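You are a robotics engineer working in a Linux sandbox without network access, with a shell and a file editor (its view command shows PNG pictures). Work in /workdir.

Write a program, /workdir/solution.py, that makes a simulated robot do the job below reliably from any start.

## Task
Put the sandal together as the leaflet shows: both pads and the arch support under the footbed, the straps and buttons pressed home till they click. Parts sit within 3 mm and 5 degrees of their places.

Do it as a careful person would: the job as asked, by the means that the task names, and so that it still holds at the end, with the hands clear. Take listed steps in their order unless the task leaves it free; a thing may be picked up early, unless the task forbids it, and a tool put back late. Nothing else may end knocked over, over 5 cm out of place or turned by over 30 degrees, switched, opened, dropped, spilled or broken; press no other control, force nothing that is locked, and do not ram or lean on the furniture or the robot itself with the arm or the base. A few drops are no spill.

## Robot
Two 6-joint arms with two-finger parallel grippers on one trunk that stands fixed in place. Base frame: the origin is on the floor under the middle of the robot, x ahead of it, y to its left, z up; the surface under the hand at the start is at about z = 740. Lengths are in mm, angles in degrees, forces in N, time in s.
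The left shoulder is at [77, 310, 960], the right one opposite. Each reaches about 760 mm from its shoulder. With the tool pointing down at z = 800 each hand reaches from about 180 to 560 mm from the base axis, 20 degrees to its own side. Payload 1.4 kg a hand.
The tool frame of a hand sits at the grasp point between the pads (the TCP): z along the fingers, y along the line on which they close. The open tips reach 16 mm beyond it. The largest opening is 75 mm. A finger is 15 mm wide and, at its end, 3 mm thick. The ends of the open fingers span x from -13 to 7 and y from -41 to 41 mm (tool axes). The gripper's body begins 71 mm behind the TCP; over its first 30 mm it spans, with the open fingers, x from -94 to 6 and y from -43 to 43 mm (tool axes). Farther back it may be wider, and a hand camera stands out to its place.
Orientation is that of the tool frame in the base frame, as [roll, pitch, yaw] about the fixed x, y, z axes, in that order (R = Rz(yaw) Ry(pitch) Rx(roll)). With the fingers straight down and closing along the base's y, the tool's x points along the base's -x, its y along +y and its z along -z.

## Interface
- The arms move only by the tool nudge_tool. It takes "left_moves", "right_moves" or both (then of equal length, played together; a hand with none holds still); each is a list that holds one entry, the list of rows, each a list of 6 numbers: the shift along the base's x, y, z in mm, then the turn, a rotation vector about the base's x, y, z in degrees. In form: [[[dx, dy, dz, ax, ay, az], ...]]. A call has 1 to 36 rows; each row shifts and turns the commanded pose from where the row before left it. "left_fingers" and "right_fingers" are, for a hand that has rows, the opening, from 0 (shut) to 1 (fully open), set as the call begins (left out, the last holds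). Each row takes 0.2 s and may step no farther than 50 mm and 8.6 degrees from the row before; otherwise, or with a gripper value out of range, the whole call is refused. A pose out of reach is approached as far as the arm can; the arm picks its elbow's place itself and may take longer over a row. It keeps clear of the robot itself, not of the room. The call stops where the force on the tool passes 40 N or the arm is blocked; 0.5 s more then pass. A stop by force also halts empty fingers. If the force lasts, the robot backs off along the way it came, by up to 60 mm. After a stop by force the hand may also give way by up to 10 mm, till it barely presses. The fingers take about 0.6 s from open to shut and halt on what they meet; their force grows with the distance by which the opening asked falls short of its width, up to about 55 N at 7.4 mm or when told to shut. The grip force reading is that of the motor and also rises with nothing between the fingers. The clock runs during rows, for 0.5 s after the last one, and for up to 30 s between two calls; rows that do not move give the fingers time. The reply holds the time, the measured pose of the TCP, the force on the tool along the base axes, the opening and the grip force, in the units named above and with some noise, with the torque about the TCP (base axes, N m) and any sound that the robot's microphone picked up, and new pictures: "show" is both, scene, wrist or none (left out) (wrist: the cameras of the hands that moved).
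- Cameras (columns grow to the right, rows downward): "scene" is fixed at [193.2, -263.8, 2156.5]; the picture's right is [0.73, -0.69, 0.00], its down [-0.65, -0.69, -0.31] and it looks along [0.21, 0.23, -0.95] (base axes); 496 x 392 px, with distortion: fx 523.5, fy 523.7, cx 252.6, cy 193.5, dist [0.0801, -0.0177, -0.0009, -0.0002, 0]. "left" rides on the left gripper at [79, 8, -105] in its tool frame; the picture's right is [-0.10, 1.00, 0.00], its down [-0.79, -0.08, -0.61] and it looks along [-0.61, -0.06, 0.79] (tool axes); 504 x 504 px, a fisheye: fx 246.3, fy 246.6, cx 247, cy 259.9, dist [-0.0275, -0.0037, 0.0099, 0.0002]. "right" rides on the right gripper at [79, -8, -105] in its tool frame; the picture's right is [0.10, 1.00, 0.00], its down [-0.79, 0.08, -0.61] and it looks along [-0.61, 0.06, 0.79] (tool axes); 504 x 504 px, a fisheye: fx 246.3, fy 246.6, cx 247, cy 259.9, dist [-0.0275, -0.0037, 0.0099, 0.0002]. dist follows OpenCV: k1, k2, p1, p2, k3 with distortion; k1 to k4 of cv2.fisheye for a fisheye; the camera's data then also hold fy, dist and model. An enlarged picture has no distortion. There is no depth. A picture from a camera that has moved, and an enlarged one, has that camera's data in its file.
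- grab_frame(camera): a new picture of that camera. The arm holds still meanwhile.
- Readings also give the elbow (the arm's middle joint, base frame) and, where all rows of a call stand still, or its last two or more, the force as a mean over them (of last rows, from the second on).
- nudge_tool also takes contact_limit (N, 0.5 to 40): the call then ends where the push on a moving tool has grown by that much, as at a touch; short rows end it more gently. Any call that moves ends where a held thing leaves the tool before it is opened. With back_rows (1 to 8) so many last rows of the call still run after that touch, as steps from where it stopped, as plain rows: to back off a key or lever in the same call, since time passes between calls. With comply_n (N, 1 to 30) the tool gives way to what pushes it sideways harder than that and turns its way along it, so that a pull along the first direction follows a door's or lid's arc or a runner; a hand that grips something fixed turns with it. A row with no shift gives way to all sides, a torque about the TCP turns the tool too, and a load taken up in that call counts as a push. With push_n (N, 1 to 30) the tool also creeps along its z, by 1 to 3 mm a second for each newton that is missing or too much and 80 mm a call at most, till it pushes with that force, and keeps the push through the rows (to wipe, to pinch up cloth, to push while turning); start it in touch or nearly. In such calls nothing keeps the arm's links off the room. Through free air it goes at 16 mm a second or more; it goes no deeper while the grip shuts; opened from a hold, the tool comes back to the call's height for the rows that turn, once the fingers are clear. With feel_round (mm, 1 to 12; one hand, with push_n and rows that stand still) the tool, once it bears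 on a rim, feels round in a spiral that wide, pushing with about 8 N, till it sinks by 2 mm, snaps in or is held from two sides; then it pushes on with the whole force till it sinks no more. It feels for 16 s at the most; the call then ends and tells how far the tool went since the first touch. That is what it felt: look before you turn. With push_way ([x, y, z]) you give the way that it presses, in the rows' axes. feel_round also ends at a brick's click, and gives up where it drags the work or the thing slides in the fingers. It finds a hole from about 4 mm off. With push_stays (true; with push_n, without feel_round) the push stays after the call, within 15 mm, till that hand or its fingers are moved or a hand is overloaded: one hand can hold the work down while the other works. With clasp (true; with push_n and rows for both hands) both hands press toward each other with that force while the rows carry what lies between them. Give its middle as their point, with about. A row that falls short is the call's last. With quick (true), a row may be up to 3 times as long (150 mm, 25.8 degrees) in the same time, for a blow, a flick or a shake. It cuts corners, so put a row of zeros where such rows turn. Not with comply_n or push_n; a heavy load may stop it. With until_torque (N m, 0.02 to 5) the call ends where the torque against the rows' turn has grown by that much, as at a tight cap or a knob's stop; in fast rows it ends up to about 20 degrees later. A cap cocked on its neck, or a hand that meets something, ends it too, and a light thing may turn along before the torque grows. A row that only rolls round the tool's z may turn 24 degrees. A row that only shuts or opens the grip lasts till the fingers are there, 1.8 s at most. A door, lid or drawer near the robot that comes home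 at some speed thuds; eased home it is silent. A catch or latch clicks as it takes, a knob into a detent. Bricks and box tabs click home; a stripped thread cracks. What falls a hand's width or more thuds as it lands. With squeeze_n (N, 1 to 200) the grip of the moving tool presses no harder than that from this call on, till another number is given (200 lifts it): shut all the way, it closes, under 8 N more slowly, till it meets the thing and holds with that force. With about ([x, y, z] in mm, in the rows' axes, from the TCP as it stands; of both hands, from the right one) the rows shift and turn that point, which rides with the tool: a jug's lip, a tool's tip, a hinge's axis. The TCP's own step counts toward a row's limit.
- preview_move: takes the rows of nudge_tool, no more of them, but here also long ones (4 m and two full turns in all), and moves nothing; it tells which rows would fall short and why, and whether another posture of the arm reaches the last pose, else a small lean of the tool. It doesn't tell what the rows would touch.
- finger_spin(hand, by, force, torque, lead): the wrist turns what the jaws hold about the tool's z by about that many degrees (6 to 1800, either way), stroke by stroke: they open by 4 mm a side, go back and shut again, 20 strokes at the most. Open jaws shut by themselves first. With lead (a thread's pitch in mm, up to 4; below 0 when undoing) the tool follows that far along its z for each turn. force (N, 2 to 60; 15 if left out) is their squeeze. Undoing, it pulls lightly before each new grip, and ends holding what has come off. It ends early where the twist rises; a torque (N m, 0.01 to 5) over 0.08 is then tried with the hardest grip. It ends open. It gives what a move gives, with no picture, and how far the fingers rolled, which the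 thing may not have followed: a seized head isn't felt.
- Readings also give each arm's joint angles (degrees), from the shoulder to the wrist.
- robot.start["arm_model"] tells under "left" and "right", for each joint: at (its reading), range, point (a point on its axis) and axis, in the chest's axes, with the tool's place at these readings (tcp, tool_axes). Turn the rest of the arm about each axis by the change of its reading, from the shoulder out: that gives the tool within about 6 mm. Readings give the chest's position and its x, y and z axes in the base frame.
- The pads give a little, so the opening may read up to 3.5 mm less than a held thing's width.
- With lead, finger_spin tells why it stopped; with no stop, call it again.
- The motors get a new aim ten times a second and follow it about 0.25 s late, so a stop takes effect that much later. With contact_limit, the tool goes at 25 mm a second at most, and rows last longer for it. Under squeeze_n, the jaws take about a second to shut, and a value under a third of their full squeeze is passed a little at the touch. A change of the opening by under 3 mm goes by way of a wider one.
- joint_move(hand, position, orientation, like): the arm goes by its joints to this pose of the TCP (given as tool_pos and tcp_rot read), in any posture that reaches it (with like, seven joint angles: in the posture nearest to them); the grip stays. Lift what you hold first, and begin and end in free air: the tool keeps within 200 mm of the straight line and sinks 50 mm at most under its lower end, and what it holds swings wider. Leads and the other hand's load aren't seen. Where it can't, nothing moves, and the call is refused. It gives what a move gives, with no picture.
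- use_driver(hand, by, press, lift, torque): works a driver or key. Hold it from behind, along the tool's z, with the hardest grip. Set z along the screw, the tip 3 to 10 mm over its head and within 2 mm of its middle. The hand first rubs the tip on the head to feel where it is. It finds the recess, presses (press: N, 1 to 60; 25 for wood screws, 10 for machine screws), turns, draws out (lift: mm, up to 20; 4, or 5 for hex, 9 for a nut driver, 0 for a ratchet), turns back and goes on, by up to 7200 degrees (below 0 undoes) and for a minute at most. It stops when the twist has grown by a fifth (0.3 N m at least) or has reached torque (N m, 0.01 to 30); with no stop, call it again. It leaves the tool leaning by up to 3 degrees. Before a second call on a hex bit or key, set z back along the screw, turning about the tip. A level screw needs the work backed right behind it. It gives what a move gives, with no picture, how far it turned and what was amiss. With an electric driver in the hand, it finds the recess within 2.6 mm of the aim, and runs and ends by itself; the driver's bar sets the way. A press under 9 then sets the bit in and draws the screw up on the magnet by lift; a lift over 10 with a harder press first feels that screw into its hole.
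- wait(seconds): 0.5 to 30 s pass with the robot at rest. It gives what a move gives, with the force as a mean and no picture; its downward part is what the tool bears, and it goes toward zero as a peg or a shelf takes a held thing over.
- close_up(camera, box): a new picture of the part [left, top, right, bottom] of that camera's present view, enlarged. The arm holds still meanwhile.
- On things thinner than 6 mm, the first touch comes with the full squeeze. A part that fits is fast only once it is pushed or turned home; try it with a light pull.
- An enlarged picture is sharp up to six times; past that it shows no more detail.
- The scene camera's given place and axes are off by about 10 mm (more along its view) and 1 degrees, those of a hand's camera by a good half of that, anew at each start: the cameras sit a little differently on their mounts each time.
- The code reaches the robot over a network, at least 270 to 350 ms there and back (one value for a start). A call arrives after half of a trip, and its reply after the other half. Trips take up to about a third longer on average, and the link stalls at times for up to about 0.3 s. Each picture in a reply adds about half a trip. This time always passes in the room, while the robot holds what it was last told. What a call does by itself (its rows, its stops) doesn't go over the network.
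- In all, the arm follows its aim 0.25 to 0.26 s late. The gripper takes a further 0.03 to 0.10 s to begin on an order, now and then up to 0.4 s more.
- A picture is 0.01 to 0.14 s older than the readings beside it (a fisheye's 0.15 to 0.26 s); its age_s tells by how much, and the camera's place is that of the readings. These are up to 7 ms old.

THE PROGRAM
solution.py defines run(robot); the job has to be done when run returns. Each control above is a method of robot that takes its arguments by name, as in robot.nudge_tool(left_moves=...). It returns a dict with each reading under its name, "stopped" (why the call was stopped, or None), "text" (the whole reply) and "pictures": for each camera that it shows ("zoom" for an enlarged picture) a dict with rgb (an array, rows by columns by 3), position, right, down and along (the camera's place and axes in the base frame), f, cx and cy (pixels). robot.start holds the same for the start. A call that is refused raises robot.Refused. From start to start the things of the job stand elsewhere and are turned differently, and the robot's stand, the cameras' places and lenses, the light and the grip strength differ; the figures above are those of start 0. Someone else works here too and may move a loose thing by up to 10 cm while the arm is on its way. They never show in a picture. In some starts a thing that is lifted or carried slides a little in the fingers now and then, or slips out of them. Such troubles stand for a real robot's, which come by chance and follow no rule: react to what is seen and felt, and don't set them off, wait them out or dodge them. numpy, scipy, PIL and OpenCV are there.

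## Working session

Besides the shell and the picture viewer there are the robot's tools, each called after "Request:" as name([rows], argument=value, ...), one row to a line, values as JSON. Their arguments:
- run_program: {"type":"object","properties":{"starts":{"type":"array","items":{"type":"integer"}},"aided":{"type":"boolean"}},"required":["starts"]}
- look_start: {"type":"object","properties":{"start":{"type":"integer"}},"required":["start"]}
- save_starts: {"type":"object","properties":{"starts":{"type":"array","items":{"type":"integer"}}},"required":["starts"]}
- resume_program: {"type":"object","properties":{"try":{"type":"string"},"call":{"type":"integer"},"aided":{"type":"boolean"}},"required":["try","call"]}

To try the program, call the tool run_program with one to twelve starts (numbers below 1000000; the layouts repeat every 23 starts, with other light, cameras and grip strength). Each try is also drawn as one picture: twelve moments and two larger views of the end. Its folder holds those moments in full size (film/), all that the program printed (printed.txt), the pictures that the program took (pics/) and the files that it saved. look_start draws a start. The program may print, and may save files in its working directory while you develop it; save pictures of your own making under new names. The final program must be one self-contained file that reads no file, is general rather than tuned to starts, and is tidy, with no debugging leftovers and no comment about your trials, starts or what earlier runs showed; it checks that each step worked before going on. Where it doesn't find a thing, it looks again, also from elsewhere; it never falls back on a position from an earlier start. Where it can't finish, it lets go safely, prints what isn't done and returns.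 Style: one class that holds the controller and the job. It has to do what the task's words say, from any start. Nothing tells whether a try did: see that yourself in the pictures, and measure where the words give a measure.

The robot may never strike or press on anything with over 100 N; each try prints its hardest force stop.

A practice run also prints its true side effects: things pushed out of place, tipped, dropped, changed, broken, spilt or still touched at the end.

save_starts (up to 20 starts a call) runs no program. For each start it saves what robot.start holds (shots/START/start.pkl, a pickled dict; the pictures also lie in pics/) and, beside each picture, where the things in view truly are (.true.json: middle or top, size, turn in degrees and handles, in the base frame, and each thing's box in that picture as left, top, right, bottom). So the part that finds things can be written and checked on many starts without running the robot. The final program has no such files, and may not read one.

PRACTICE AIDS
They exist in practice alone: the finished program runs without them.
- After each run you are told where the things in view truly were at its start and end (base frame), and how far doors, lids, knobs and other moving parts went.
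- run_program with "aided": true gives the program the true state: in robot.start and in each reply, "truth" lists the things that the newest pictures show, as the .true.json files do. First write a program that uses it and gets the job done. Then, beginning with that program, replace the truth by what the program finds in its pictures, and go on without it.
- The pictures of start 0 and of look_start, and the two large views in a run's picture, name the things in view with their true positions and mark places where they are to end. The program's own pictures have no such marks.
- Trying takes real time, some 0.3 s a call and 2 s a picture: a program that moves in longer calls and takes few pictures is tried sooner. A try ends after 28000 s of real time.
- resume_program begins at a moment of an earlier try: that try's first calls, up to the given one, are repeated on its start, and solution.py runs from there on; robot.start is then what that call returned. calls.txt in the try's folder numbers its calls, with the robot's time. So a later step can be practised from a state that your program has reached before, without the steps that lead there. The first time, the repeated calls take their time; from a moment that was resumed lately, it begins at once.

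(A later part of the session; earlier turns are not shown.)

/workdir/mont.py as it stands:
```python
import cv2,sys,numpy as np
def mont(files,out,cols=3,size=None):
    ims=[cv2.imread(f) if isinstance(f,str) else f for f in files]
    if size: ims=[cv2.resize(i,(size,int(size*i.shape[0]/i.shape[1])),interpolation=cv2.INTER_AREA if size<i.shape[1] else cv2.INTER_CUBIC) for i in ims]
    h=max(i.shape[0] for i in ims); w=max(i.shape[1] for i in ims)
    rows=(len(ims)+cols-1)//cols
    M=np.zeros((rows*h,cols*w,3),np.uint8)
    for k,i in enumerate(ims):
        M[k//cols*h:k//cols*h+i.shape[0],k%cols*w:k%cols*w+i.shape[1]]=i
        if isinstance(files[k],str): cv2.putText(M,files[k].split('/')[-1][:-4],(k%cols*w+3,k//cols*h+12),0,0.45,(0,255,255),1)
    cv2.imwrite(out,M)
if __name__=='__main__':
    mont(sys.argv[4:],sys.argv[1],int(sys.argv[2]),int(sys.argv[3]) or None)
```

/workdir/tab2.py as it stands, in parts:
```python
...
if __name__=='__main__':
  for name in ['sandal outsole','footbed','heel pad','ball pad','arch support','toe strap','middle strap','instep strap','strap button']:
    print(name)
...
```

```bash
cd /workdir; d=$(ls -d runs/* | tail -1); ls $d $d/pics; cut -c1-900 $d/printed.txt | sed 's/nudge_tool {.right_moves.: //; s/\.0,/,/g'
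```

```text
runs/005_start0:
calls.txt
film
film.png
log.pkl
pics
printed.txt
solution.py

runs/005_start0/pics:
000_left.json
000_left.png
000_right.json
000_right.png
000_scene.json
000_scene.png
101_right.json
101_right.png
103_zoom.json
103_zoom.png
104_right.json
104_right.png
105_zoom.json
105_zoom.png
106_right.json
106_right.png
107_zoom.json
107_zoom.png
109_right.json
109_right.png
110_zoom.json
110_zoom.png
/workdir/runs/005_start0 2
[{'name': 'sandal outsole', 'centre': [620, -55, 749.0], 'size': [263, 117, 19.0], 'yaw': -93, 'tilt': 0, 'foot_top_z': [740, 759.0]}, {'name': 'heel pad', 'centre': [669, 268, 756.0], 'size': [34, 34, 14.0], 'yaw': -96, 'tilt': 0, 'foot_top_z': [749, 763.0]}, {'name': 'ball pad', 'centre': [475, 54, 747.0], 'size': [42, 42, 14.0], 'yaw': -180, 'tilt': 0, 'foot_top_z': [740, 754.0]}, {'name': 'arch support', 'centre': [499, 393, 756.0], 'size': [66, 22, 14.0], 'yaw': -149, 'tilt': 0, 'foot_top_z': [749, 763.0]}, {'name': 'footbed', 'centre': [591, 300, 758.0], 'size': [252, 92, 18.0], 'yaw': -93, 'tilt': 0, 'foot_top_z': [749, 767.0]}, {'name': 'instep strap', 'centre': [492, -323, 792.0], 'size': [22, 81, 86.0], 'yaw': -166, 'tilt': 0, 'foot_top_z': [749, 835.0]}, {'name': 'middle strap', 'centre': [475, -85, 77
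[0, 0, 0, 0, 0, 0.0]} -> [352.2, -179.5, 958.2] [179.5, 0.3, -179.4] [19.6, 18.4, 0, 88.1, 73, 89.6, 19.0] [0.7, 0.5, -0.3] None 1.0 0.57
time: 1.0
left_tool_pos: [265.5, 453.3, 1007.3]
left_tcp_rot: [179.6, -0.1, -179.6]
left_force: [-0.6, 0.5, 0.6]
left_mean force: [0.03, 0.11, -0.02]
left_torque: [0, 0, -0.03]
left_gripper_width: 74.9
left_grasp_force: 0.1
left_joint angles: [-31.4, 4.7, 0, 93.6, 81.7, 90.4, -31.0]
left_elbow: [95.4, 323, 1223.0]
right_tool_pos: [352.2, -179.5, 958.2]
right_tcp_rot: [179.5, 0.3, -179.4]
right_force: [0.7, 0.5, -0.3]
right_mean force: [0.08, 0.02, -0.01]
right_torque: [0, 0.01, -0.01]
right_gripper_width: 74.9
right_grasp_force: 0.1
right_joint angles: [19.6, 18.4, 0, 88.1, 73, 89.6, 19.0]
right_elbow: [158.5, -265.7, 1213.9]
right joints allow a turn about the tool's z of: [100, -140.0]
chest position: [-0, -0.1, 960.1]
chest axes: [[1, 0, 0.0], [0, 1, 0.0], [0, 0, 1.0]]
dict_keys(['stopped', 'text', 'time', 'left_tool_pos', 'left_tcp_rot', 'left_force', 'left_mean force', 'left_torque', 'left_gripper_width', 'left_grasp_force', 'left_joint angles', 'left_elbow', 'right_tool_pos', 'right_tcp_rot', 'right_force', 'right_mean force', 'right_torque', 'right_gripper_width', 'right_grasp_force', 'right_joint angles', 'right_elbow', "right joints allow a turn about the tool's z of", 'chest position', 'chest axes', 'truth', 'pictures'])
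[0, 0, 0, 0, 0, 0.0]} -> [352.2, -179.5, 958.2] [179.5, 0.3, -179.4] [19.6, 18.4, 0, 88.1, 73, 89.6, 19.0] [-0.1, 0.4, 0.4] None 2.1 0.62
[50, 0, -60, 0, 0, 0.0]} -> [398.2, -179.7, 897.7] [179.7, -0.2, 180.0] [17.3, 30.4, 0, 84.7, 65, 89.6, 17.3] [-6.6, -0.8, -0.3] None 3.8 0.89
[0, 0, 0, 0, 0, 0.0]} -> [399.2, -179.8, 897.5] [179.6, 0, -179.9] [17.3, 30.5, 0, 84.6, 64.8, 89.6, 17.2] [-5.9, -1, -0.4] None 4.8 0.8
[0, 0, 0, 0, 0, 0.0]} -> [399.3, -179.8, 897.5] [179.6, 0, -179.9] [17.3, 30.5, 0, 84.6, 64.8, 89.6, 17.2] [-5.6, -1.9, -0.9] None 5.9 0.8
[1.5, 0, 0, 0, 0, 0.0]} -> [401.7, -179.6, 898.1] [179.5, 0.3, -179.9] [17.2, 30.7, 0, 84.1, 64.8, 89.6, 17.1] [-8.5, -2.4, -0.7] None 6.9 1.29
[1.5, 0, 0, 0, 0, 0.0]} -> [403.4, -179.8, 898.0] [179.5, 0.4, -179.9] [17.1, 30.9, 0, 83.8, 64.8, 89.6, 17.0] [-8.3, -1.2, -1.3] None 8.0 0.66
[1.5, 0, 0, 0, 0, 0.0]} -> [405.8, -179.7, 898.9] [179.4, 0.6, -179.9] [17, 31.2, 0, 83.2, 64.9, 89.6, 16.9] [-8.7, -0.8, -0.8] None 9.1 0.55
[1.5, 0, 0, 0, 0, 0.0]} -> [408.7, -179.1, 899.3] [179.3, 0.8, -179.9] [17, 31.6, 0, 82.3, 65.1, 89.6, 16.9] [-7.8, -0.8, -1.0] None 10.1 0.54
[1.5, 0, 0, 0, 0, 0.0]} -> [410.5, -179.3, 898.4] [179.4, 0.8, -179.9] [16.9, 32.2, 0, 81.7, 65.2, 89.6, 16.8] [-8.7, -1.6, -2.2] None 11.2 0.75
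[1.5, 0, 0, 0, 0, 0.0]} -> [411.7, -179.7, 899.1] [179.4, 0.8, -179.9] [16.8, 32.3, 0, 81.3, 65.5, 89.6, 16.7] [-8, -1.8, 0.2] None 12.3 1.27
[1.5, 0, 0, 0, 0, 0.0]} -> [413, -179.1, 898.7] [179.4, 0.8, -179.9] [16.8, 32.7, 0, 80.8, 65.6, 89.6, 16.7] [-9.1, -3.3, -1.5] None 13.3 0.58
[1.5, 0, 0, 0, 0, 0.0]} -> [414.2, -178.4, 898.8] [179.4, 0.8, -179.8] [16.8, 33, 0, 80.3, 65.8, 89.6, 16.7] [-8.3, -3, -1.8] None 14.4 0.68
[-1.5, 0, 0, 0, 0, 0.0]} -> [412.8, -179.3, 897.5] [179.5, 0.5, -179.9] [16.8, 32.9, 0, 80.7, 65.7, 89.6, 16.7] [4.7, 1.6, 1.3] None 15.5 0.74
[-1.5, 0, 0, 0, 0, 0.0]} -> [411.4, -179.6, 897.2] [179.5, 0.3, -179.9] [16.8, 32.9, 0, 81, 65.8, 89.6, 16.7] [8.2, 2.9, 0.1] None 16.5 0.67
[-1.5, 0, 0, 0, 0, 0.0]} -> [409.5, -180, 897.6] [179.5, 0.2, -179.8] [16.8, 32.6, 0, 81.4, 65.8, 89.6, 16.7] [7.6, 3.1, -0.4] None 17.6 1.16
[-1.5, 0, 0, 0, 0, 0.0]} -> [407.7, -180.1, 897.0] [179.6, 0, -179.8] [16.9, 32.4, 0, 81.8, 65.7, 89.6, 16.7] [8, 1.7, 0.4] None 18.6 0.58
[-1.5, 0, 0, 0, 0, 0.0]} -> [404.9, -180.4, 896.6] [179.7, -0.3, -179.7] [17, 32, 0, 82.5, 65.7, 89.6, 16.7] [8.9, 1.9, 0.0] None 19.7 0.6
[-1.5, 0, 0, 0, 0, 0.0]} -> [404, -179.9, 896.3] [179.7, -0.3, -179.7] [17, 31.9, 0, 82.8, 65.5, 89.6, 16.7] [8.4, 2.2, 0.1] None 20.7 0.69
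[-1.5, 0, 0, 0, 0, 0.0]} -> [402.2, -180.8, 896.9] [179.7, -0.3, -179.7] [17, 31.4, 0, 83.5, 65.3, 89.6, 16.7] [8.2, 2, 0.1] None 21.8 0.7
[-1.5, 0, 0, 0, 0, 0.0]} -> [400.5, -180.1, 896.3] [179.7, -0.3, -179.5] [17.2, 31.1, 0, 84, 65, 89.6, 16.7] [8.1, 2.2, 0.6] None 22.9 1.27
[0, 1.5, 0, 0, 0, 0.0]} -> [400.2, -178.5, 896.3] [179.7, -0.2, -179.3] [17.4, 31.1, 0, 84, 65, 89.6, 16.7] [1.2, -0.3, -1.3] None 23.9 0.6
[0, 1.5, 0, 0, 0, 0.0]} -> [401.1, -177.3, 897.3] [179.6, 0, -179.2] [17.6, 31.1, 0, 83.8, 65, 89.6, 16.8] [-2.6, -1.5, -1.5] None 25.0 0.68
[0, 1.5, 0, 0, 0, 0.0]} -> [401.5, -177, 897.6] [179.6, 0.1, -179.2] [17.6, 31.1, 0, 83.6, 65, 89.6, 16.8] [-3.1, -2.8, -1.6] None 26.1 0.77
[0, 1.5, 0, 0, 0, 0.0]} -> [402.5, -175.2, 898.5] [179.5, 0.3, -179.0] [17.8, 31.2, 0, 83.3, 65.1, 89.6, 16.8] [-4.8, -1.9, -1.6] None 27.1 0.76
[0, 1.5, 0, 0, 0, 0.0]} -> [402.8, -173, 899.0] [179.4, 0.5, -178.9] [18.1, 31.2, 0, 83.1, 65, 89.6, 17.0] [-1.3, -1.2, 1.1] None 28.2 1.27
[0, 1.5, 0, 0, 0, 0.0]} -> [401.9, -172.4, 898.6] [179.5, 0.4, -178.9] [18.3, 31.2, 0, 83.3, 65, 89.6, 17.2] [3.5, 0.2, 0.6] None 29.3 0.56
[0, 1.5, 0, 0, 0, 0.0]} -> [401, -170.8, 898.5] [179.5, 0.3, -178.9] [18.5, 31.2, 0, 83.3, 65.1, 89.6, 17.4] [0.5, -0.1, 0.6] None 30.4 0.66
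[0, 1.5, 0, 0, 0, 0.0]} -> [400.5, -168.9, 898.4] [179.5, 0.3, -178.9] [18.8, 31.2, 0, 83.3, 65, 89.6, 17.7] [-4.9, -2.3, -0.4] None 31.4 0.55
[0, -1.5, 0, 0, 0, 0.0]} -> [401, -169.8, 898.1] [179.5, 0.3, -179.1] [18.6, 31.2, 0, 83.3, 65, 89.6, 17.7] [-1.6, -1, 0.4] None 32.5 0.71
[0, -1.5, 0, 0, 0, 0.0]} -> [401.2, -170.5, 898.3] [179.5, 0.3, -179.2] [18.5, 31.2, 0, 83.3, 65, 89.6, 17.7] [-1.3, -1.3, -0.1] None 33.6 1.51
[0, -1.5, 0, 0, 0, 0.0]} -> [401, -171.5, 898.5] [179.5, 0.3, -179.4] [18.3, 31.2, 0, 83.4, 65, 89.6, 17.7] [3.8, 1.3, 0.8] None 34.6 0.77
[0, -1.5, 0, 0, 0, 0.0]} -> [401.4, -173.4, 898.1] [179.5, 0.2, -179.6] [18.1, 31.2, 0, 83.4, 65, 89.6, 17.7] [1, 1.1, 0.4] None 35.7 0.7
[0, -1.5, 0, 0, 0, 0.0]} -> [401.4, -174.4, 898.0] [179.5, 0.2, -179.7] [17.9, 31.1, 0, 83.6, 65, 89.6, 17.6] [5.8, 1.5, 0.1] None 36.9 0.8
[0, -1.5, 0, 0, 0, 0.0]} -> [401.9, -176, 898.2] [179.5, 0.2, -179.9] [17.7, 31.1, 0, 83.5, 65.1, 89.6, 17.6] [4.4, 2.4, -0.1] None 38.0 0.76
[0, -1.5, 0, 0, 0, 0.0]} -> [401.1, -177.6, 897.1] [179.6, -0.1, 180.0] [17.5, 31.1, 0, 83.8, 65, 89.6, 17.4] [7, 3.6, 0.3] None 39.0 1.18
[0, -1.5, 0, 0, 0, 0.0]} -> [400.9, -179.4, 897.0] [179.6, -0.1, 180.0] [17.2, 31, 0, 84, 65, 89.6, 17.2] [7.5, 3.6, 0.1] None 40.1 0.58
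[0, 0, 1.5, 0, 0, 0.0]} -> [400.9, -180.1, 897.6] [179.6, 0, -179.9] [17.2, 30.9, 0, 84, 65, 89.6, 17.1] [8.4, 3.4, 0.3] None 41.1 0.64
[0, 0, 1.5, 0, 0, 0.0]} -> [402, -179.6, 898.7] [179.6, 0.1, -179.9] [17.2, 30.9, 0, 83.8, 65.1, 89.6, 17.1] [-0.9, 0.2, -2.9] None 42.2 0.79
[0, 0, 1.5, 0, 0, 0.0]} -> [402.4, -179.3, 899.8] [179.5, 0.3, -179.9] [17.2, 30.8, 0, 83.5, 65.3, 89.6, 17.1] [0.6, 0.3, -3.6] None 43.3 0.75
[0, 0, 1.5, 0, 0, 0.0]} -> [403.3, -178.9, 902.0] [179.5, 0.4, -179.9] [17.2, 30.8, 0, 83, 65.6, 89.6, 17.1] [-1.2, -0.4, -3.1] None 44.4 1.29
[0, 0, 1.5, 0, 0, 0.0]} -> [402.9, -179.2, 903.5] [179.5, 0.3, -179.9] [17.2, 30.8, 0, 82.7, 66, 89.6, 17.1] [1.4, 0.5, -3.3] None 45.4 0.69
[0, 0, 1.5, 0, 0, 0.0]} -> [402.5, -179.4, 904.9] [179.5, 0.2, -179.9] [17.2, 30.7, 0, 82.6, 66.4, 89.6, 17.1] [0.6, 0.8, -3.9] None 46.5 0.67
[0, 0, 1.5, 0, 0, 0.0]} -> [403.1, -180.2, 906.2] [179.5, 0.3, -179.9] [17, 30.7, 0, 82.3, 66.6, 89.6, 17.0] [1, 1, -3.7] None 47.6 0.6
[0, 0, 1.5, 0, 0, 0.0]} -> [402.8, -179.1, 907.0] [179.5, 0.3, -179.8] [17.2, 30.7, 0, 82.2, 66.8, 89.6, 17.0] [0.4, -0.3, -3.8] None 48.6 0.58
[0, 0, -1.5, 0, 0, 0.0]} -> [403, -179.4, 906.9] [179.5, 0.3, -179.8] [17.1, 30.7, 0, 82.2, 66.7, 89.6, 17.0] [6.7, 2.2, 1.0] None 49.7 1.12
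[0, 0, -1.5, 0, 0, 0.0]} -> [403, -179.4, 906.9] [179.5, 0.3, -179.8] [17.1, 30.7, 0, 82.2, 66.7, 89.6, 17.0] [7.3, 1.4, 0.0] None 50.7 0.55
[0, 0, -1.5, 0, 0, 0.0]} -> [402, -180.3, 905.3] [179.6, 0, -179.9] [17.1, 30.7, 0, 82.6, 66.6, 89.6, 17.0] [6.8, 2.6, 1.4] None 51.8 0.56
[0, 0, -1.5, 0, 0, 0.0]} -> [400.5, -180, 903.3] [179.6, -0.2, -179.8] [17.2, 30.7, 0, 83, 66.3, 89.6, 17.0] [5.7, 1.5, 1.3] None 52.9 0.71
[0, 0, -1.5, 0, 0, 0.0]} -> [400.6, -180.4, 902.2] [179.6, -0.1, -179.9] [17.1, 30.7, 0, 83.3, 66.1, 89.6, 17.0] [4.5, 1.1, 1.3] None 53.9 0.61
[0, 0, -1.5, 0, 0, 0.0]} -> [401.1, -180.5, 901.2] [179.6, -0.1, -179.9] [17.1, 30.7, 0, 83.4, 65.8, 89.6, 17.0] [4.1, 1.7, 1.7] None 55.0 1.19
[0, 0, -1.5, 0, 0, 0.0]} -> [400.5, -180.1, 899.5] [179.6, 0, -179.8] [17.2, 30.7, 0, 83.8, 65.4, 89.6, 17.0] [4.3, 1.5, 1.6] None 56.0 0.59
[0, 0, -1.5, 0, 0, 0.0]} -> [401.1, -180.1, 899.3] [179.6, 0.1, -179.8] [17.2, 30.7, 0, 83.9, 65.2, 89.6, 17.0] [2, 0.9, 1.7] None 57.1 0.58
[0, 0, 0, 1, 0, 0.0]} -> [400.1, -180.7, 896.3] [179.2, -0.1, -179.8] [16.9, 30.7, 0, 84.6, 64.6, 89.2, 16.7] [6.7, 3.2, 0.2] None 58.1 0.56
[0, 0, 0, 1, 0, 0.0]} -> [400.7, -181.1, 897.0] [178.1, -0.2, -179.8] [16.4, 30.5, 0, 84.8, 64.3, 88.2, 16.3] [8.1, 3.3, 0.2] None 59.2 0.56
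[0, 0, 0, 1, 0, 0.0]} -> [400.2, -180.7, 896.6] [177.2, -0.1, -179.8] [16.2, 30.2, 0, 85.4, 63.7, 87.3, 16.0] [8.6, 3.1, 0.0] None 60.3 1.14
[0, 0, 0, 1, 0, 0.0]} -> [400.3, -181.4, 897.1] [176, -0.2, -179.9] [15.6, 29.9, 0, 85.8, 63.4, 86.1, 15.5] [7.5, 1.9, 0.0] None 61.3 0.82
[0, 0, 0, 1, 0, 0.0]} -> [398.5, -181.2, 896.8] [175.3, -0.2, -179.8] [15.3, 29.4, 0, 86.6, 62.9, 85.4, 15.2] [6.8, 2.9, 0.2] None 62.4 0.57
[0, 0, 0, -1, 0, 0.0]} -> [401, -178.9, 898.2] [175, 0.4, -179.5] [15.5, 29.4, 0, 86.3, 62.7, 85.3, 15.1] [-6, -1.7, -1.5] None 63.5 0.58
[0, 0, 0, -1, 0, 0.0]} -> [403.1, -178.2, 898.3] [175.8, 0.8, -179.2] [16, 29.7, 0, 85.6, 62.8, 86.2, 15.2] [-5.4, -1.5, -1.0] None 64.5 0.56
[0, 0, 0, -1, 0, 0.0]} -> [403.2, -178.4, 898.7] [176.9, 0.7, -179.0] [16.4, 30, 0, 85, 63.5, 87.2, 15.5] [-8.1, -2.6, -1.5] None 65.6 1.15
[0, 0, 0, -1, 0, 0.0]} -> [403.3, -178.4, 899.3] [177.7, 0.7, -179.1] [16.7, 30.2, 0, 84.6, 63.9, 88, 15.8] [-5.3, -2.7, -0.5] None 66.7 0.56
[0, 0, 0, -1, 0, 0.0]} -> [403.8, -178, 898.9] [178.8, 0.5, -179.1] [17.1, 30.9, 0, 83.7, 64.6, 89, 16.2] [-4.5, -2.1, -1.0] None 67.8 0.64
[0, 0, 0, 0, 1, 0.0]} -> [403.7, -179.7, 898.2] [179.1, 0, -179.2] [17, 31.3, 0, 83.2, 65.2, 89.2, 16.2] [-7.8, -2.8, -0.9] None 68.8 0.68
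[0, 0, 0, 0, 1, 0.0]} -> [404, -179.9, 898.5] [179.3, -0.9, -179.2] [16.9, 32.2, 0, 81.8, 66.5, 89.1, 16.1] [-8.1, -3.1, -0.6] None 69.9 0.57
[0, 0, 0, 0, 1, 0.0]} -> [403.7, -180.2, 898.8] [179.5, -1.8, -179.3] [16.8, 33.1, 0, 80.6, 67.9, 89.1, 16.2] [-7.7, -1.5, -1.6] None 71.0 1.35
[0, 0, 0, 0, 1, 0.0]} -> [404.1, -180.1, 898.4] [179.8, -2.8, -179.3] [16.8, 34.3, 0, 79, 69.3, 89, 16.1] [-8.9, -1.9, -1.4] None 72.1 0.69
[0, 0, 0, 0, 1, 0.0]} -> [404.6, -179.5, 897.9] [179.6, -3.9, -179.5] [16.7, 35.4, 0, 77.5, 70.7, 88.6, 16.1] [-8.5, -1.8, -0.4] None 73.2 0.58
[0, 0, 0, 0, -1, 0.0]} -> [400.8, -181, 897.2] [179.7, -4.4, -179.5] [16.6, 35, 0, 78.5, 70.7, 88.5, 16.1] [8.4, 3.3, 0.0] None 74.2 0.83
[0, 0, 0, 0, -1, 0.0]} -> [399.7, -180.8, 897.0] [179.5, -3.5, -179.5] [16.7, 33.8, 0, 80.2, 69.2, 88.6, 16.1] [7.7, 2.5, 0.7] None 75.2 0.6
[0, 0, 0, 0, -1, 0.0]} -> [400.5, -179.8, 896.9] [179.3, -2.5, -179.3] [16.9, 33.2, 0, 81.1, 68, 88.7, 16.2] [7.3, 2.5, -0.1] None 76.3 1.3
[0, 0, 0, 0, -1, 0.0]} -> [401.1, -179.4, 896.8] [179.2, -1.7, -179.2] [17, 32.5, 0, 82, 66.8, 88.7, 16.2] [9, 2.3, 0.3] None 77.5 0.84
[0, 0, 0, 0, -1, 0.0]} -> [400.5, -179.7, 897.4] [179.2, -0.7, -179.1] [17.1, 31.3, 0, 83.5, 65.6, 89, 16.2] [8.8, 1.5, -0.1] None 78.8 0.93
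[0, 0, 0, 0, 0, 1.0]} -> [400.8, -179.5, 897.3] [179.2, -0.4, -179.0] [17.2, 31.1, 0, 83.7, 65.3, 89.2, 16.1] [8.6, 2, 0.4] None 79.8 0.8
[0, 0, 0, 0, 0, 1.0]} -> [400.8, -179.3, 897.2] [179.2, -0.2, -178.2] [17.3, 31.1, 0, 83.8, 65.1, 89.2, 15.4] [8, 2.2, 0.1] None 80.9 0.62
[0, 0, 0, 0, 0, 1.0]} -> [400.7, -178.6, 897.6] [179.2, -0.1, -177.2] [17.5, 31, 0, 83.8, 65.1, 89.2, 14.7] [-3.1, -2.5, -2.3] None 81.9 1.22
[0, 0, 0, 0, 0, 1.0]} -> [400.5, -178.3, 897.8] [179.2, 0, -176.3] [17.7, 30.9, 0, 83.8, 65.1, 89.3, 14.0] [-1.1, -0.9, -2.2] None 83.0 0.63
[0, 0, 0, 0, 0, 1.0]} -> [400.5, -178.4, 897.8] [179.3, 0, -175.3] [17.8, 31, 0, 83.8, 65.1, 89.3, 13.1] [-0.5, -0.9, -2.2] None 84.1 0.94
[0, 0, 0, 0, 0, -1.0]} -> [400.7, -178.9, 897.9] [179.4, 0.1, -175.2] [17.7, 30.9, 0, 83.8, 65.1, 89.4, 12.9] [-2.8, -0.8, -1.1] None 85.1 0.64
[0, 0, 0, 0, 0, -1.0]} -> [403.4, -179, 899.5] [179.2, 0.5, -175.6] [17.5, 31, 0, 83.2, 65.1, 89.3, 13.1] [-8.7, -2.3, -0.4] None 86.2 0.59
[0, 0, 0, 0, 0, -1.0]} -> [403.4, -178.6, 899.8] [179.2, 0.5, -176.6] [17.5, 31, 0, 83.2, 65.1, 89.4, 14.1] [-3.8, -0.9, -0.4] None 87.2 1.22
[0, 0, 0, 0, 0, -1.0]} -> [402.6, -179, 898.9] [179.3, 0.2, -177.6] [17.4, 31, 0, 83.5, 65.1, 89.4, 14.9] [1.4, 0.5, 1.5] None 88.3 0.73
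[0, 0, 0, 0, 0, -1.0]} -> [401.3, -179.4, 898.0] [179.3, 0, -178.6] [17.3, 30.9, 0, 83.8, 65, 89.3, 15.9] [5.8, 1.9, 1.3] None 89.5 0.84
{'stopped': None, 'text': "right hand would fall short: row 2, 3, 4 (row 2: the arm can't take that pose from this posture; short by 20.0 mm and 0.0 degrees; no clear posture reaches the last pose from here)", 'right hand would fall short': "row 2, 3, 4 (row 2: the arm can't take that pose from this posture; short by 20.0 mm and 0.0 degrees; no clear posture reaches the last pose from here)", 'truth': [{'name': 'sandal outsole', 'centre': [620, -55, 749.0], 'size': [263, 117, 19.0], 'yaw': -93, 'tilt': 0, 'foot_top_z': [740, 759.0]}, {'name': 'heel pad', 'centre': [669, 268, 756.0], 'size': [34, 34, 14.0], 'yaw': -96, 'tilt': 0, 'foot_top_z': [749, 763.0]}, {'name': 'ball pad', 'centre': [475, 54, 747.0], 'size': [42, 42, 14.0], 'yaw': -180, 'tilt': 0, 'foot_top_z': [740, 754.0]}, {'name': 'arch support', 'centre': [499, 393, 756.0], 'size': [66,
[0, 0, 0, 0, 0, 0.0], 'right_fingers': 1, 'show': 'wrist'} -> [401.4, -178.7, 897.9] [179.4, 0, -178.9] [17.3, 30.9, 0, 83.9, 65, 89.4, 16.2] [4.3, 0.9, 1.1] None 91.5 2.28
close_up {'camera': 'right', 'box': [147, 160, 347, 360]} -> None None None None None None 1.49
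[0, 0, 0, 0, 0, 0.0], 'right_fingers': 0.6, 'show': 'wrist'} -> [401.1, -179.1, 897.7] [179.4, 0, -178.9] [17.3, 30.9, 0, 83.9, 65, 89.4, 16.2] [5.3, 1.5, 0.6] None 94.1 2.3
close_up {'camera': 'right', 'box': [147, 160, 347, 360]} -> None None None None None None 1.21
[0, 0, 0, 0, 0, 0.0], 'right_fingers': 0.3, 'show': 'wrist'} -> [401, -179.2, 897.9] [179.5, 0, -178.9] [17.3, 30.9, 0, 84, 65.1, 89.5, 16.2] [4.3, 0.6, -0.8] None 96.7 2.3
close_up {'camera': 'right', 'box': [147, 160, 347, 360]} -> None None None None None None 1.34
[0, 0, 0, 0, 0, 0.0], 'right_fingers': 0, 'show': 'wrist'} -> [401.2, -180.1, 898.1] [179.4, 0, -179.1] [17.1, 30.9, 0, 83.9, 65, 89.4, 16.2] [5.3, 1.4, 0.2] None 99.3 2.63
close_up {'camera': 'right', 'box': [147, 160, 347, 360]} -> None None None None None None 1.41
```

```bash
cd /workdir; python3 mont.py pics/a.png 4 0 runs/005_start0/pics/1*_right.png runs/005_start0/pics/1*_zoom.png
```

```text
(no output)
```

View /workdir/pics/a.png

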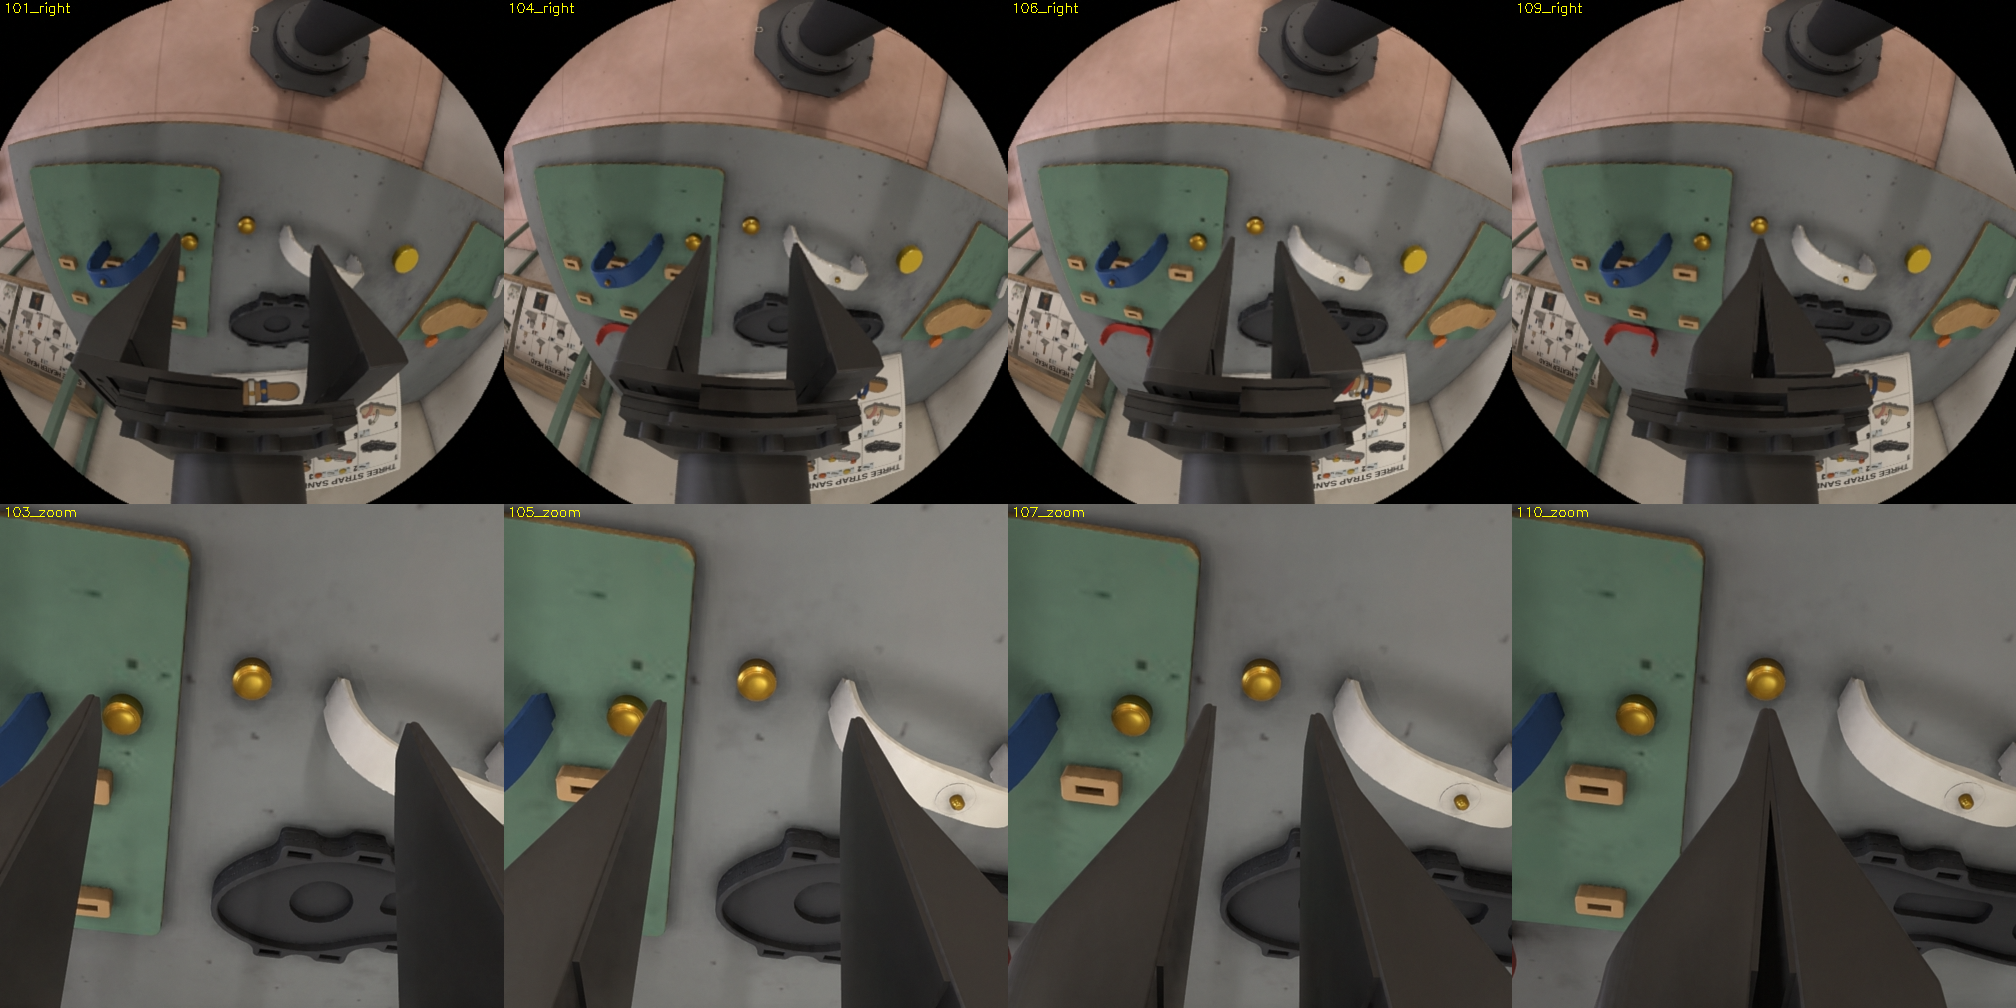

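```bash
mkdir -p /workdir/dev; cd /workdir; cat > dev/base.py <<'E'
import numpy as np, cv2, pickle, time
from scipy.spatial.transform import Rotation as Ro
np.set_printoptions(precision=2,suppress=True,linewidth=200)
def rot(v): return cv2.Rodrigues(np.radians(np.asarray(v,float)))[0]
def rotvec(R): return Ro.from_matrix(R[:3,:3]).as_rotvec(degrees=True)
def pose(p=(0,0,0),R=None):
    T=np.eye(4); T[:3,3]=p
    if R is not None: T[:3,:3]=R
    return T
def inv(T): return pose(-T[:3,:3].T@T[:3,3],T[:3,:3].T)
def apply(T,P): return np.asarray(P,float)@T[:3,:3].T+T[:3,3]
def down(yaw=0,lean=0,side=0):
    # yaw 0: camera toward the robot; lean>0: fingers point away from the camera side
    return rot([0,0,yaw])@rot([0,-lean,0])@rot([side,0,0])@np.diag([-1.,1,-1])
class Arm:
    def __init__(s,m,chest):
        k=[0,1,3,4,5,6]
        s.at=np.array(m['at'])[k]; s.rng=np.array(m['range'])[k]; s.pt=np.array(m['point'])[k]+chest; a=np.array(m['axis'])[k]
        s.ax=a/np.linalg.norm(a,axis=1)[:,None]
        s.T0=pose(np.array(m['tcp'])+chest,Ro.from_matrix(np.array(m['tool_axes']).T).as_matrix())
    def fk(s,q,full=False):
        T=np.eye(4); P=[];A=[]
        for i in range(6):
            P.append(apply(T,s.pt[i])); A.append(T[:3,:3]@s.ax[i])
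            R=rot(s.ax[i]*(q[i]-s.at[i])); T=T@pose(s.pt[i]-R@s.pt[i],R)
        T=T@s.T0
        return (T,np.array(P),np.array(A)) if full else T
    def ik(s,T,q):
        q=np.array(q,float)
        for it in range(60):
            C,P,A=s.fk(q,True)
            e=np.r_[T[:3,3]-C[:3,3],3*rotvec(T[:3,:3]@C[:3,:3].T)]
            if np.linalg.norm(e)<0.02: break
            J=np.vstack([np.radians(np.cross(A,C[:3,3]-P)).T,3*A.T])
            d=np.linalg.solve(J.T@J+0.02*np.eye(6),J.T@e); d*=min(1,20/np.abs(d).max())
            q=np.clip(q+d,s.rng[:,0],s.rng[:,1])
        return q,np.linalg.norm(e)
def tool(r,h): return pose(r[h+'_tool_pos'],Ro.from_euler('xyz',r[h+'_tcp_rot'],degrees=True).as_matrix())
def joints(r,h): return np.array(r[h+'_joint angles'])[[0,1,3,4,5,6]]
def campose(p): return pose(p['position'],Ro.from_matrix(np.array([p['right'],p['down'],p['along']]).T).as_matrix())
def project(p,X):
    X=np.atleast_2d(X); m=p.get('model')
    if m=='fisheye':
        r=np.hypot(X[:,0],X[:,1])+1e-9; t=np.arctan2(r,X[:,2]); k=p['dist']; t2=t*t
        s=t*(1+t2*(k[0]+t2*(k[1]+t2*(k[2]+t2*k[3]))))/r; x=X[:,0]*s; y=X[:,1]*s
    else:
        x=X[:,0]/X[:,2]; y=X[:,1]/X[:,2]
        if m=='radial':
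            k=p['dist']; r2=x*x+y*y; g=1+r2*(k[0]+r2*(k[1]+r2*k[4]))
            x,y=x*g+2*k[2]*x*y+k[3]*(r2+2*x*x),y*g+k[2]*(r2+2*y*y)+2*k[3]*x*y
    return np.c_[p['f']*x+p['cx'],p.get('fy',p['f'])*y+p['cy']]
class Bot:
    def __init__(s,robot):
        s.r=robot; s.last=robot.start; s.log=[]
        s.cmd={h:tool(s.last,h) for h in('left','right')}
        s.cam=dict(robot.start['pictures'])
        if 'arm_model' in robot.start:
            s.arm={h:Arm(robot.start['arm_model'][h],np.array([0,0,960.])) for h in('left','right')}
        s.mount={h:inv(s.cmd[h])@campose(s.cam[h]) for h in('left','right') if h in s.cam}
    def call(s,name,tag='',**k):
        r=getattr(s.r,name)(**k)
        if 'left_tool_pos' in r: s.last=r
        s.log.append(dict(name=name,tag=tag,k=k,r=r,last={a:b for a,b in s.last.items() if a not in('pictures','text')},cmd=dict(s.cmd)))
        if r.get('stopped'): print('STOP',tag,r['stopped'])
        return r
    def go(s,h,T,step=30,astep=6,hold=0,fingers=None,tag='',**k):
        C=s.cmd[h]; d=T[:3,3]-C[:3,3]; a=rotvec(T[:3,:3]@C[:3,:3].T)
        n=max(1,int(np.ceil(max(np.linalg.norm(d)/step,np.linalg.norm(a)/astep))))
        rows=[(np.r_[d,a]/n).tolist()]*n+[[0.]*6]*hold
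        if fingers is not None: k[h+'_fingers']=fingers
        s.cmd[h]=T.copy()
        while rows:
            r=s.call('nudge_tool',tag,**{h+'_moves':[rows[:36]]},**k); rows=rows[36:]
        return r
    def zoom(s,cam,P,half,tag=''):
        C=campose(s.cam[cam]) if cam=='scene' else tool(s.last,cam)@s.mount[cam]
        u=project(s.cam[cam],apply(inv(C),P))[0]; H,W=s.cam[cam]['rgb'].shape[:2]
        hw=half; hh=half*H/W
        u=np.clip(u,[hw,hh],[W-hw,H-hh])
        return s.call('close_up',tag,camera=cam,box=[int(u[0]-hw),int(u[1]-hh),int(u[0]+hw),int(u[1]+hh)])
    def save(s): pickle.dump(dict(start=s.r.start,log=s.log),open('log.pkl','wb'))
E
python3 - <<'E'
import sys; sys.path.insert(0,'dev')
from base import *
st=pickle.load(open('shots/0/start.pkl','rb')); log=pickle.load(open('runs/005_start0/log.pkl','rb'))
A=Arm(st['arm_model']['right'],np.array([0,0,960.]))
for n,k,r in log[::10]:
    if 'right_tool_pos' in r:
        T=A.fk(joints(r,'right')); M=tool(r,'right'); print(T[:3,3]-M[:3,3],rotvec(T@inv(M)))
T,P,X=A.fk(np.array([0,0,90,90,90,0]),True); print(T,P,X,sep='\n')
for lean in (-60,-45,-30,0,15,30,45,60,75,90):
    ok=[x for x in range(100,900,10) if A.ik(pose([x,-300,760],down(0,lean)),[0,40,80,50,90,0])[1]<1]
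    print(lean,ok[:1],ok[-1:])
E
```

```text
[ 0.14  0.   -0.26] [ 0.04 -0.05 -0.  ]
[-0.26  0.19  0.14] [ 0.04  0.05 -0.  ]
[0.43 0.05 0.06] [ 0.05 -0.09 -0.  ]
[ 0.15  0.01 -0.01] [ 0.03 -0.06 -0.  ]
[ 0.32 -0.01  0.2 ] [ 0.06 -0.06 -0.  ]
[0.12 0.11 0.29] [ 0.01 -0.08 -0.  ]
[-0.26  0.01  0.25] [-0.   -0.   -0.09]
[-0.   -0.01 -0.18] [-0.1   0.07 -0.01]
[0.33 0.01 0.15] [-0.05 -0.04 -0.  ]
[[  -1.      0.      0.    281.02]
 [   0.      1.     -0.   -300.03]
 [  -0.     -0.     -1.   1043.75]
 [   0.      0.      0.      1.  ]]
[[  60.   -300.    919.1 ]
 [  79.96 -299.99  960.  ]
 [  79.99 -299.97 1223.96]
 [ 324.97 -300.01 1284.02]
 [ 364.48 -300.05 1210.01]
 [ 325.01 -300.05 1174.72]]
[[ 0.  0.  1.]
 [ 0.  1.  0.]
 [ 0.  1. -0.]
 [ 0.  1. -0.]
 [-1.  0. -0.]
 [ 0. -0. -1.]]
-60 [100] [270]
-45 [100] [340]
-30 [100] [410]
0 [120] [550]
15 [180] [610]
30 [250] [670]
45 [310] [730]
60 [380] [780]
75 [520] [800]
90 [640] [810]
```

```bash
cd /workdir; cat > solution.py <<'E'
import sys; sys.path.insert(0,'/workdir/dev')
from base import *
def run(robot):
    b=Bot(robot); T={}
    for t in robot.start['truth']: T.setdefault(t['name'],[]).append(t)
    def home(h): b.go(h,pose([250,430 if h=='left' else -430,1000],down()),step=45,astep=8)
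    def view(h,name,yaw,lean,side,dist,off,half,idx=0):
        P=np.array(T[name][idx]['centre']); R=down(yaw,lean,side); M=b.mount[h]
        d=R@M[:3,:3]@np.array([0,-np.sin(np.radians(off)),np.cos(np.radians(off))])
        while True:
            G=pose(P-d*dist-R@M[:3,3],R)
            if G[2,3]>865: break
            dist+=5
        q,e=b.arm[h].ik(G,joints(b.last,h))
        if e>1: print('unreachable',name,yaw,lean,side); return
        b.go(h,G,step=45,astep=8,hold=1,fingers=0,tag=name)
        b.zoom(h,P,max(42,half*246/dist*1.15),tag=name)
    home('left'); home('right')
    o=T['sandal outsole'][0]['centre']
    if o[0]==451:
        for n,hf in(('sandal outsole',70),('footbed',70),('instep strap',42)): b.zoom('scene',T[n][0]['centre'],hf,tag=n)
        for v in((0,0,0),(50,0,0),(90,10,0),(20,25,0),(60,25,20),(80,20,-20)): view('right','sandal outsole',*v,270,33,150)
        for v in((0,10,0),(-40,25,0),(40,25,0),(0,35,0),(-80,15,0)): view('right','instep strap',*v,230,35,65)
        for v in((0,10,0),(-40,25,0),(40,25,0),(0,35,0),(-80,15,0),(80,15,0)): view('right','toe strap',*v,230,25,70)
        for v in((0,10,0),(40,25,0),(0,35,0),(80,15,0)): view('right','middle strap',*v,230,25,70)
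        for v in((0,0,0),(40,25,0)): view('right','strap button',*v,200,25,20,1)
        for roll in(0,80,-80):
            G=pose([560,-250,1080],down(0,85)@rot([0,0,roll]))
            b.go('right',G,step=45,astep=8,hold=1,fingers=0.5)
            b.zoom('scene',apply(G,[-30,0,-50]),75,tag='finger')
        home('right')
        for v in((0,0,0),(50,0,0),(90,10,0),(-80,10,0),(-20,25,0)): view('left','footbed',*v,270,33,140)
        for n in('heel pad','ball pad','arch support'):
            for v in((0,0,0),(40,25,0)): view('left',n,*v,200,25,40)
    elif o[0]==561:
        for v in((0,0,0),(-40,25,0),(40,25,0),(0,35,0),(-80,15,0)): view('right','middle strap',*v,230,35,70)
        for v in((0,10,0),(-40,25,0),(40,25,0),(0,35,0),(-80,15,0),(80,15,0)): view('right','instep strap',*v,230,25,70)
        for v in((0,10,0),(40,20,0),(-40,20,0)): view('right','sandal outsole',*v,270,33,150)
    else:
        for v in((0,0,0),(-40,25,0),(-80,15,0),(-40,0,0)): view('right','toe strap',*v,230,35,70)
        i=[t['tilt'] for t in T['strap button']].index(180)
        for v in((0,0,0),(-40,10,0),(0,20,0)): view('right','strap button',*v,200,25,20,i)
    b.save()
E
```

```text
(no output)
```

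Request:
run_program(starts=[6,7,10], aided=true)

```text
start 6: the program ran to its end; ended at 101 s after 58 calls; force stops 0; side effects: none; picture: runs/006_start6/film.png
truly, at the start (base frame, mm): sandal outsole middle [451.0, 15.0, 749.0], turned 2.0 degrees; heel pad middle [464.0, 212.0, 754.0], turned -36.0 degrees; ball pad middle [374.0, 242.0, 756.0], turned -12.0 degrees; arch support middle [544.0, 235.0, 747.0], turned -101.0 degrees; footbed middle [503.0, 426.0, 758.0], turned -179.0 degrees; instep strap middle [600.0, -452.0, 751.0], turned 90.0 degrees; middle strap middle [518.0, -143.0, 780.0], turned -74.0 degrees; toe strap middle [387.0, -408.0, 771.0], turned 99.0 degrees; strap button middle [260.0, -248.0, 755.0], turned 180.0 degrees; strap button middle [327.0, -103.0, 746.0], turned -134.0 degrees; strap board middle [388.0, -262.0, 750.0], turned -90.0 degrees; footbed board middle [388.0, 358.0, 744.0], turned -90.0 degrees
truly, at the end (base frame, mm): sandal outsole middle [451.0, 15.0, 749.0], turned 2.0 degrees; heel pad middle [464.0, 212.0, 754.0], turned -36.0 degrees; ball pad middle [374.0, 242.0, 756.0], turned -12.0 degrees; arch support middle [544.0, 235.0, 747.0], turned -101.0 degrees; footbed middle [503.0, 426.0, 758.0], turned -179.0 degrees; instep strap middle [600.0, -452.0, 751.0], turned 90.0 degrees; middle strap middle [518.0, -143.0, 780.0], turned -74.0 degrees; toe strap middle [387.0, -408.0, 771.0], turned 99.0 degrees; strap button middle [260.0, -248.0, 755.0], turned 180.0 degrees; strap button middle [327.0, -103.0, 746.0], turned -134.0 degrees; footbed board middle [388.0, 358.0, 744.0], turned -90.0 degrees; sandal leaflet middle [748.0, 48.0, 873.0], turned -90.0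 degrees; strap board middle [388.0, -262.0, 750.0], turned -90.0 degrees
unreachable sandal outsole 0 0 0
unreachable sandal outsole 50 0 0
unreachable sandal outsole 90 10 0
unreachable sandal outsole 60 25 20
unreachable instep strap 0 10 0
unreachable instep strap -40 25 0
unreachable instep strap 40 25 0
unreachable instep strap -80 15 0
unreachable footbed 0 0 0
unreachable footbed 50 0 0
unreachable arch support 0 0 0

start 7: the program ran to its end; ended at 47 s after 26 calls; force stops 0; side effects: none; picture: runs/006_start7/film.png
truly, at the start (base frame, mm): sandal outsole middle [561.0, -154.0, 749.0], turned 94.0 degrees; heel pad middle [332.0, 355.0, 747.0], turned -49.0 degrees; ball pad middle [438.0, 377.0, 747.0], turned -169.0 degrees; arch support middle [371.0, 250.0, 756.0], turned 93.0 degrees; footbed middle [474.0, 144.0, 758.0], turned -82.0 degrees; instep strap middle [357.0, -394.0, 792.0], turned 128.0 degrees; middle strap middle [402.0, -223.0, 751.0], turned -78.0 degrees; toe strap middle [388.0, -593.0, 771.0], turned -38.0 degrees; strap button middle [566.0, -503.0, 755.0], turned 155.0 degrees; strap button middle [575.0, -599.0, 755.0], turned 49.0 degrees; footbed board middle [438.0, 158.0, 744.0], turned -90.0 degrees; strap board middle [438.0, -466.0, 750.0], turned -89.0 degrees; sandal leaflet middle [797.0, -254.0, 873.0], turned -104.0 degrees
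truly, at the end (base frame, mm): sandal outsole middle [561.0, -154.0, 749.0], turned 94.0 degrees; heel pad middle [332.0, 355.0, 747.0], turned -49.0 degrees; ball pad middle [438.0, 377.0, 747.0], turned -169.0 degrees; arch support middle [371.0, 250.0, 756.0], turned 93.0 degrees; footbed middle [474.0, 144.0, 758.0], turned -82.0 degrees; instep strap middle [357.0, -394.0, 792.0], turned 128.0 degrees; middle strap middle [402.0, -223.0, 751.0], turned -78.0 degrees; toe strap middle [388.0, -593.0, 771.0], turned -38.0 degrees; strap button middle [566.0, -503.0, 755.0], turned 155.0 degrees; strap button middle [575.0, -599.0, 755.0], turned 49.0 degrees; sandal leaflet middle [797.0, -254.0, 873.0], turned -104.0 degrees; strap board middle [438.0, -466.0, 750.0], turned -89.0 degrees; footbed board middle [438.0, 158.0, 744.0], turned -90.0 degrees
unreachable sandal outsole 0 10 0
unreachable sandal outsole -40 20 0

start 10: the program ran to its end; ended at 24 s after 16 calls; force stops 0; side effects: none; picture: runs/006_start10/film.png
truly, at the start (base frame, mm): sandal outsole middle [386.0, -260.0, 749.0], turned -42.0 degrees; heel pad middle [433.0, -66.0, 756.0], turned -162.0 degrees; ball pad middle [424.0, 55.0, 756.0], turned 10.0 degrees; arch support middle [563.0, -237.0, 747.0], turned -171.0 degrees; footbed middle [627.0, -49.0, 758.0], turned 95.0 degrees; instep strap middle [114.0, -503.0, 792.0], turned -136.0 degrees; middle strap middle [291.0, -80.0, 776.0], turned 126.0 degrees; toe strap middle [326.0, -550.0, 751.0], turned -29.0 degrees; strap button middle [284.0, -361.0, 746.0], turned 39.0 degrees; strap button middle [187.0, -192.0, 746.0], turned -41.0 degrees; strap board middle [116.0, -427.0, 750.0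], turned -132.0 degrees; footbed board middle [542.0, 13.0, 744.0], turned -138.0 degrees; sandal leaflet middle [579.0, -489.0, 873.0], turned -134.0 degrees
truly, at the end (base frame, mm): sandal outsole middle [386.0, -260.0, 749.0], turned -42.0 degrees; heel pad middle [433.0, -66.0, 756.0], turned -162.0 degrees; ball pad middle [424.0, 55.0, 756.0], turned 10.0 degrees; arch support middle [563.0, -237.0, 747.0], turned -171.0 degrees; footbed middle [627.0, -49.0, 758.0], turned 95.0 degrees; instep strap middle [114.0, -503.0, 792.0], turned -136.0 degrees; middle strap middle [291.0, -80.0, 776.0], turned 126.0 degrees; toe strap middle [326.0, -550.0, 751.0], turned -29.0 degrees; strap button middle [284.0, -361.0, 746.0], turned 39.0 degrees; strap button middle [187.0, -192.0, 746.0], turned -41.0 degrees; strap board middle [116.0, -427.0, 750.0], turned -132.0 degrees; sandal leaflet middle [586.0, -493.0, 873.0], turned -132.0 degrees; second lift board middle [354.0, -513.0, 532.0], turned -135.0 degrees
```

```bash
cd /workdir; ls -la --time-style=full-iso runs/*/log.pkl runs/*/solution.py | tail -8
```

```text
-rw-r--r-- 1 agent agent  6422348 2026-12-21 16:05:51.326878105 +0000 runs/005_start0/log.pkl
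-rw-r--r-- 1 agent agent     1433 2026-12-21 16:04:29.343333124 +0000 runs/005_start0/solution.py
-rw-r--r-- 1 agent agent  7506171 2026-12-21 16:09:25.570890840 +0000 runs/006_start10/log.pkl
-rw-r--r-- 1 agent agent     2661 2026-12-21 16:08:59.773459817 +0000 runs/006_start10/solution.py
-rw-r--r-- 1 agent agent 23306368 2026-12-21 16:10:50.746895903 +0000 runs/006_start6/log.pkl
-rw-r--r-- 1 agent agent     2661 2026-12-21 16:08:59.274783594 +0000 runs/006_start6/solution.py
-rw-r--r-- 1 agent agent 11350262 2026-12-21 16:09:44.098891942 +0000 runs/006_start7/log.pkl
-rw-r--r-- 1 agent agent     2661 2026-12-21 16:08:59.946044848 +0000 runs/006_start7/solution.py
```

```bash
cd /workdir; cat > dev/ex.py <<'E'
import sys,pickle,glob,cv2,numpy as np
sys.path.insert(0,'/workdir')
from mont import mont
def zooms(run,tag=None):
    L=pickle.load(open(f'/workdir/runs/{run}/log.pkl','rb'))['log']
    return [(i,e) for i,e in enumerate(L) if e['name']=='close_up' and (tag is None or e['tag']==tag)]
def im(run,i,e):
    a=e['r']['pictures']['zoom']['rgb'][:,:,::-1].copy(); cv2.putText(a,f'{run[-2:]}:{i}',(3,14),0,0.5,(0,255,255),1); return a
if __name__=='__main__':
    mont([im(r,i,e) for r in sys.argv[4].split(',') for t in sys.argv[5:] for i,e in zooms(r,t)],sys.argv[1],int(sys.argv[2]),int(sys.argv[3]) or None)
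E
python3 dev/ex.py pics/a.png 4 0 006_start6,006_start7 'sandal outsole' footbed; python3 dev/ex.py pics/b.png 4 0 006_start6,006_start10 finger 'strap button'
```

```text
(no output)
```

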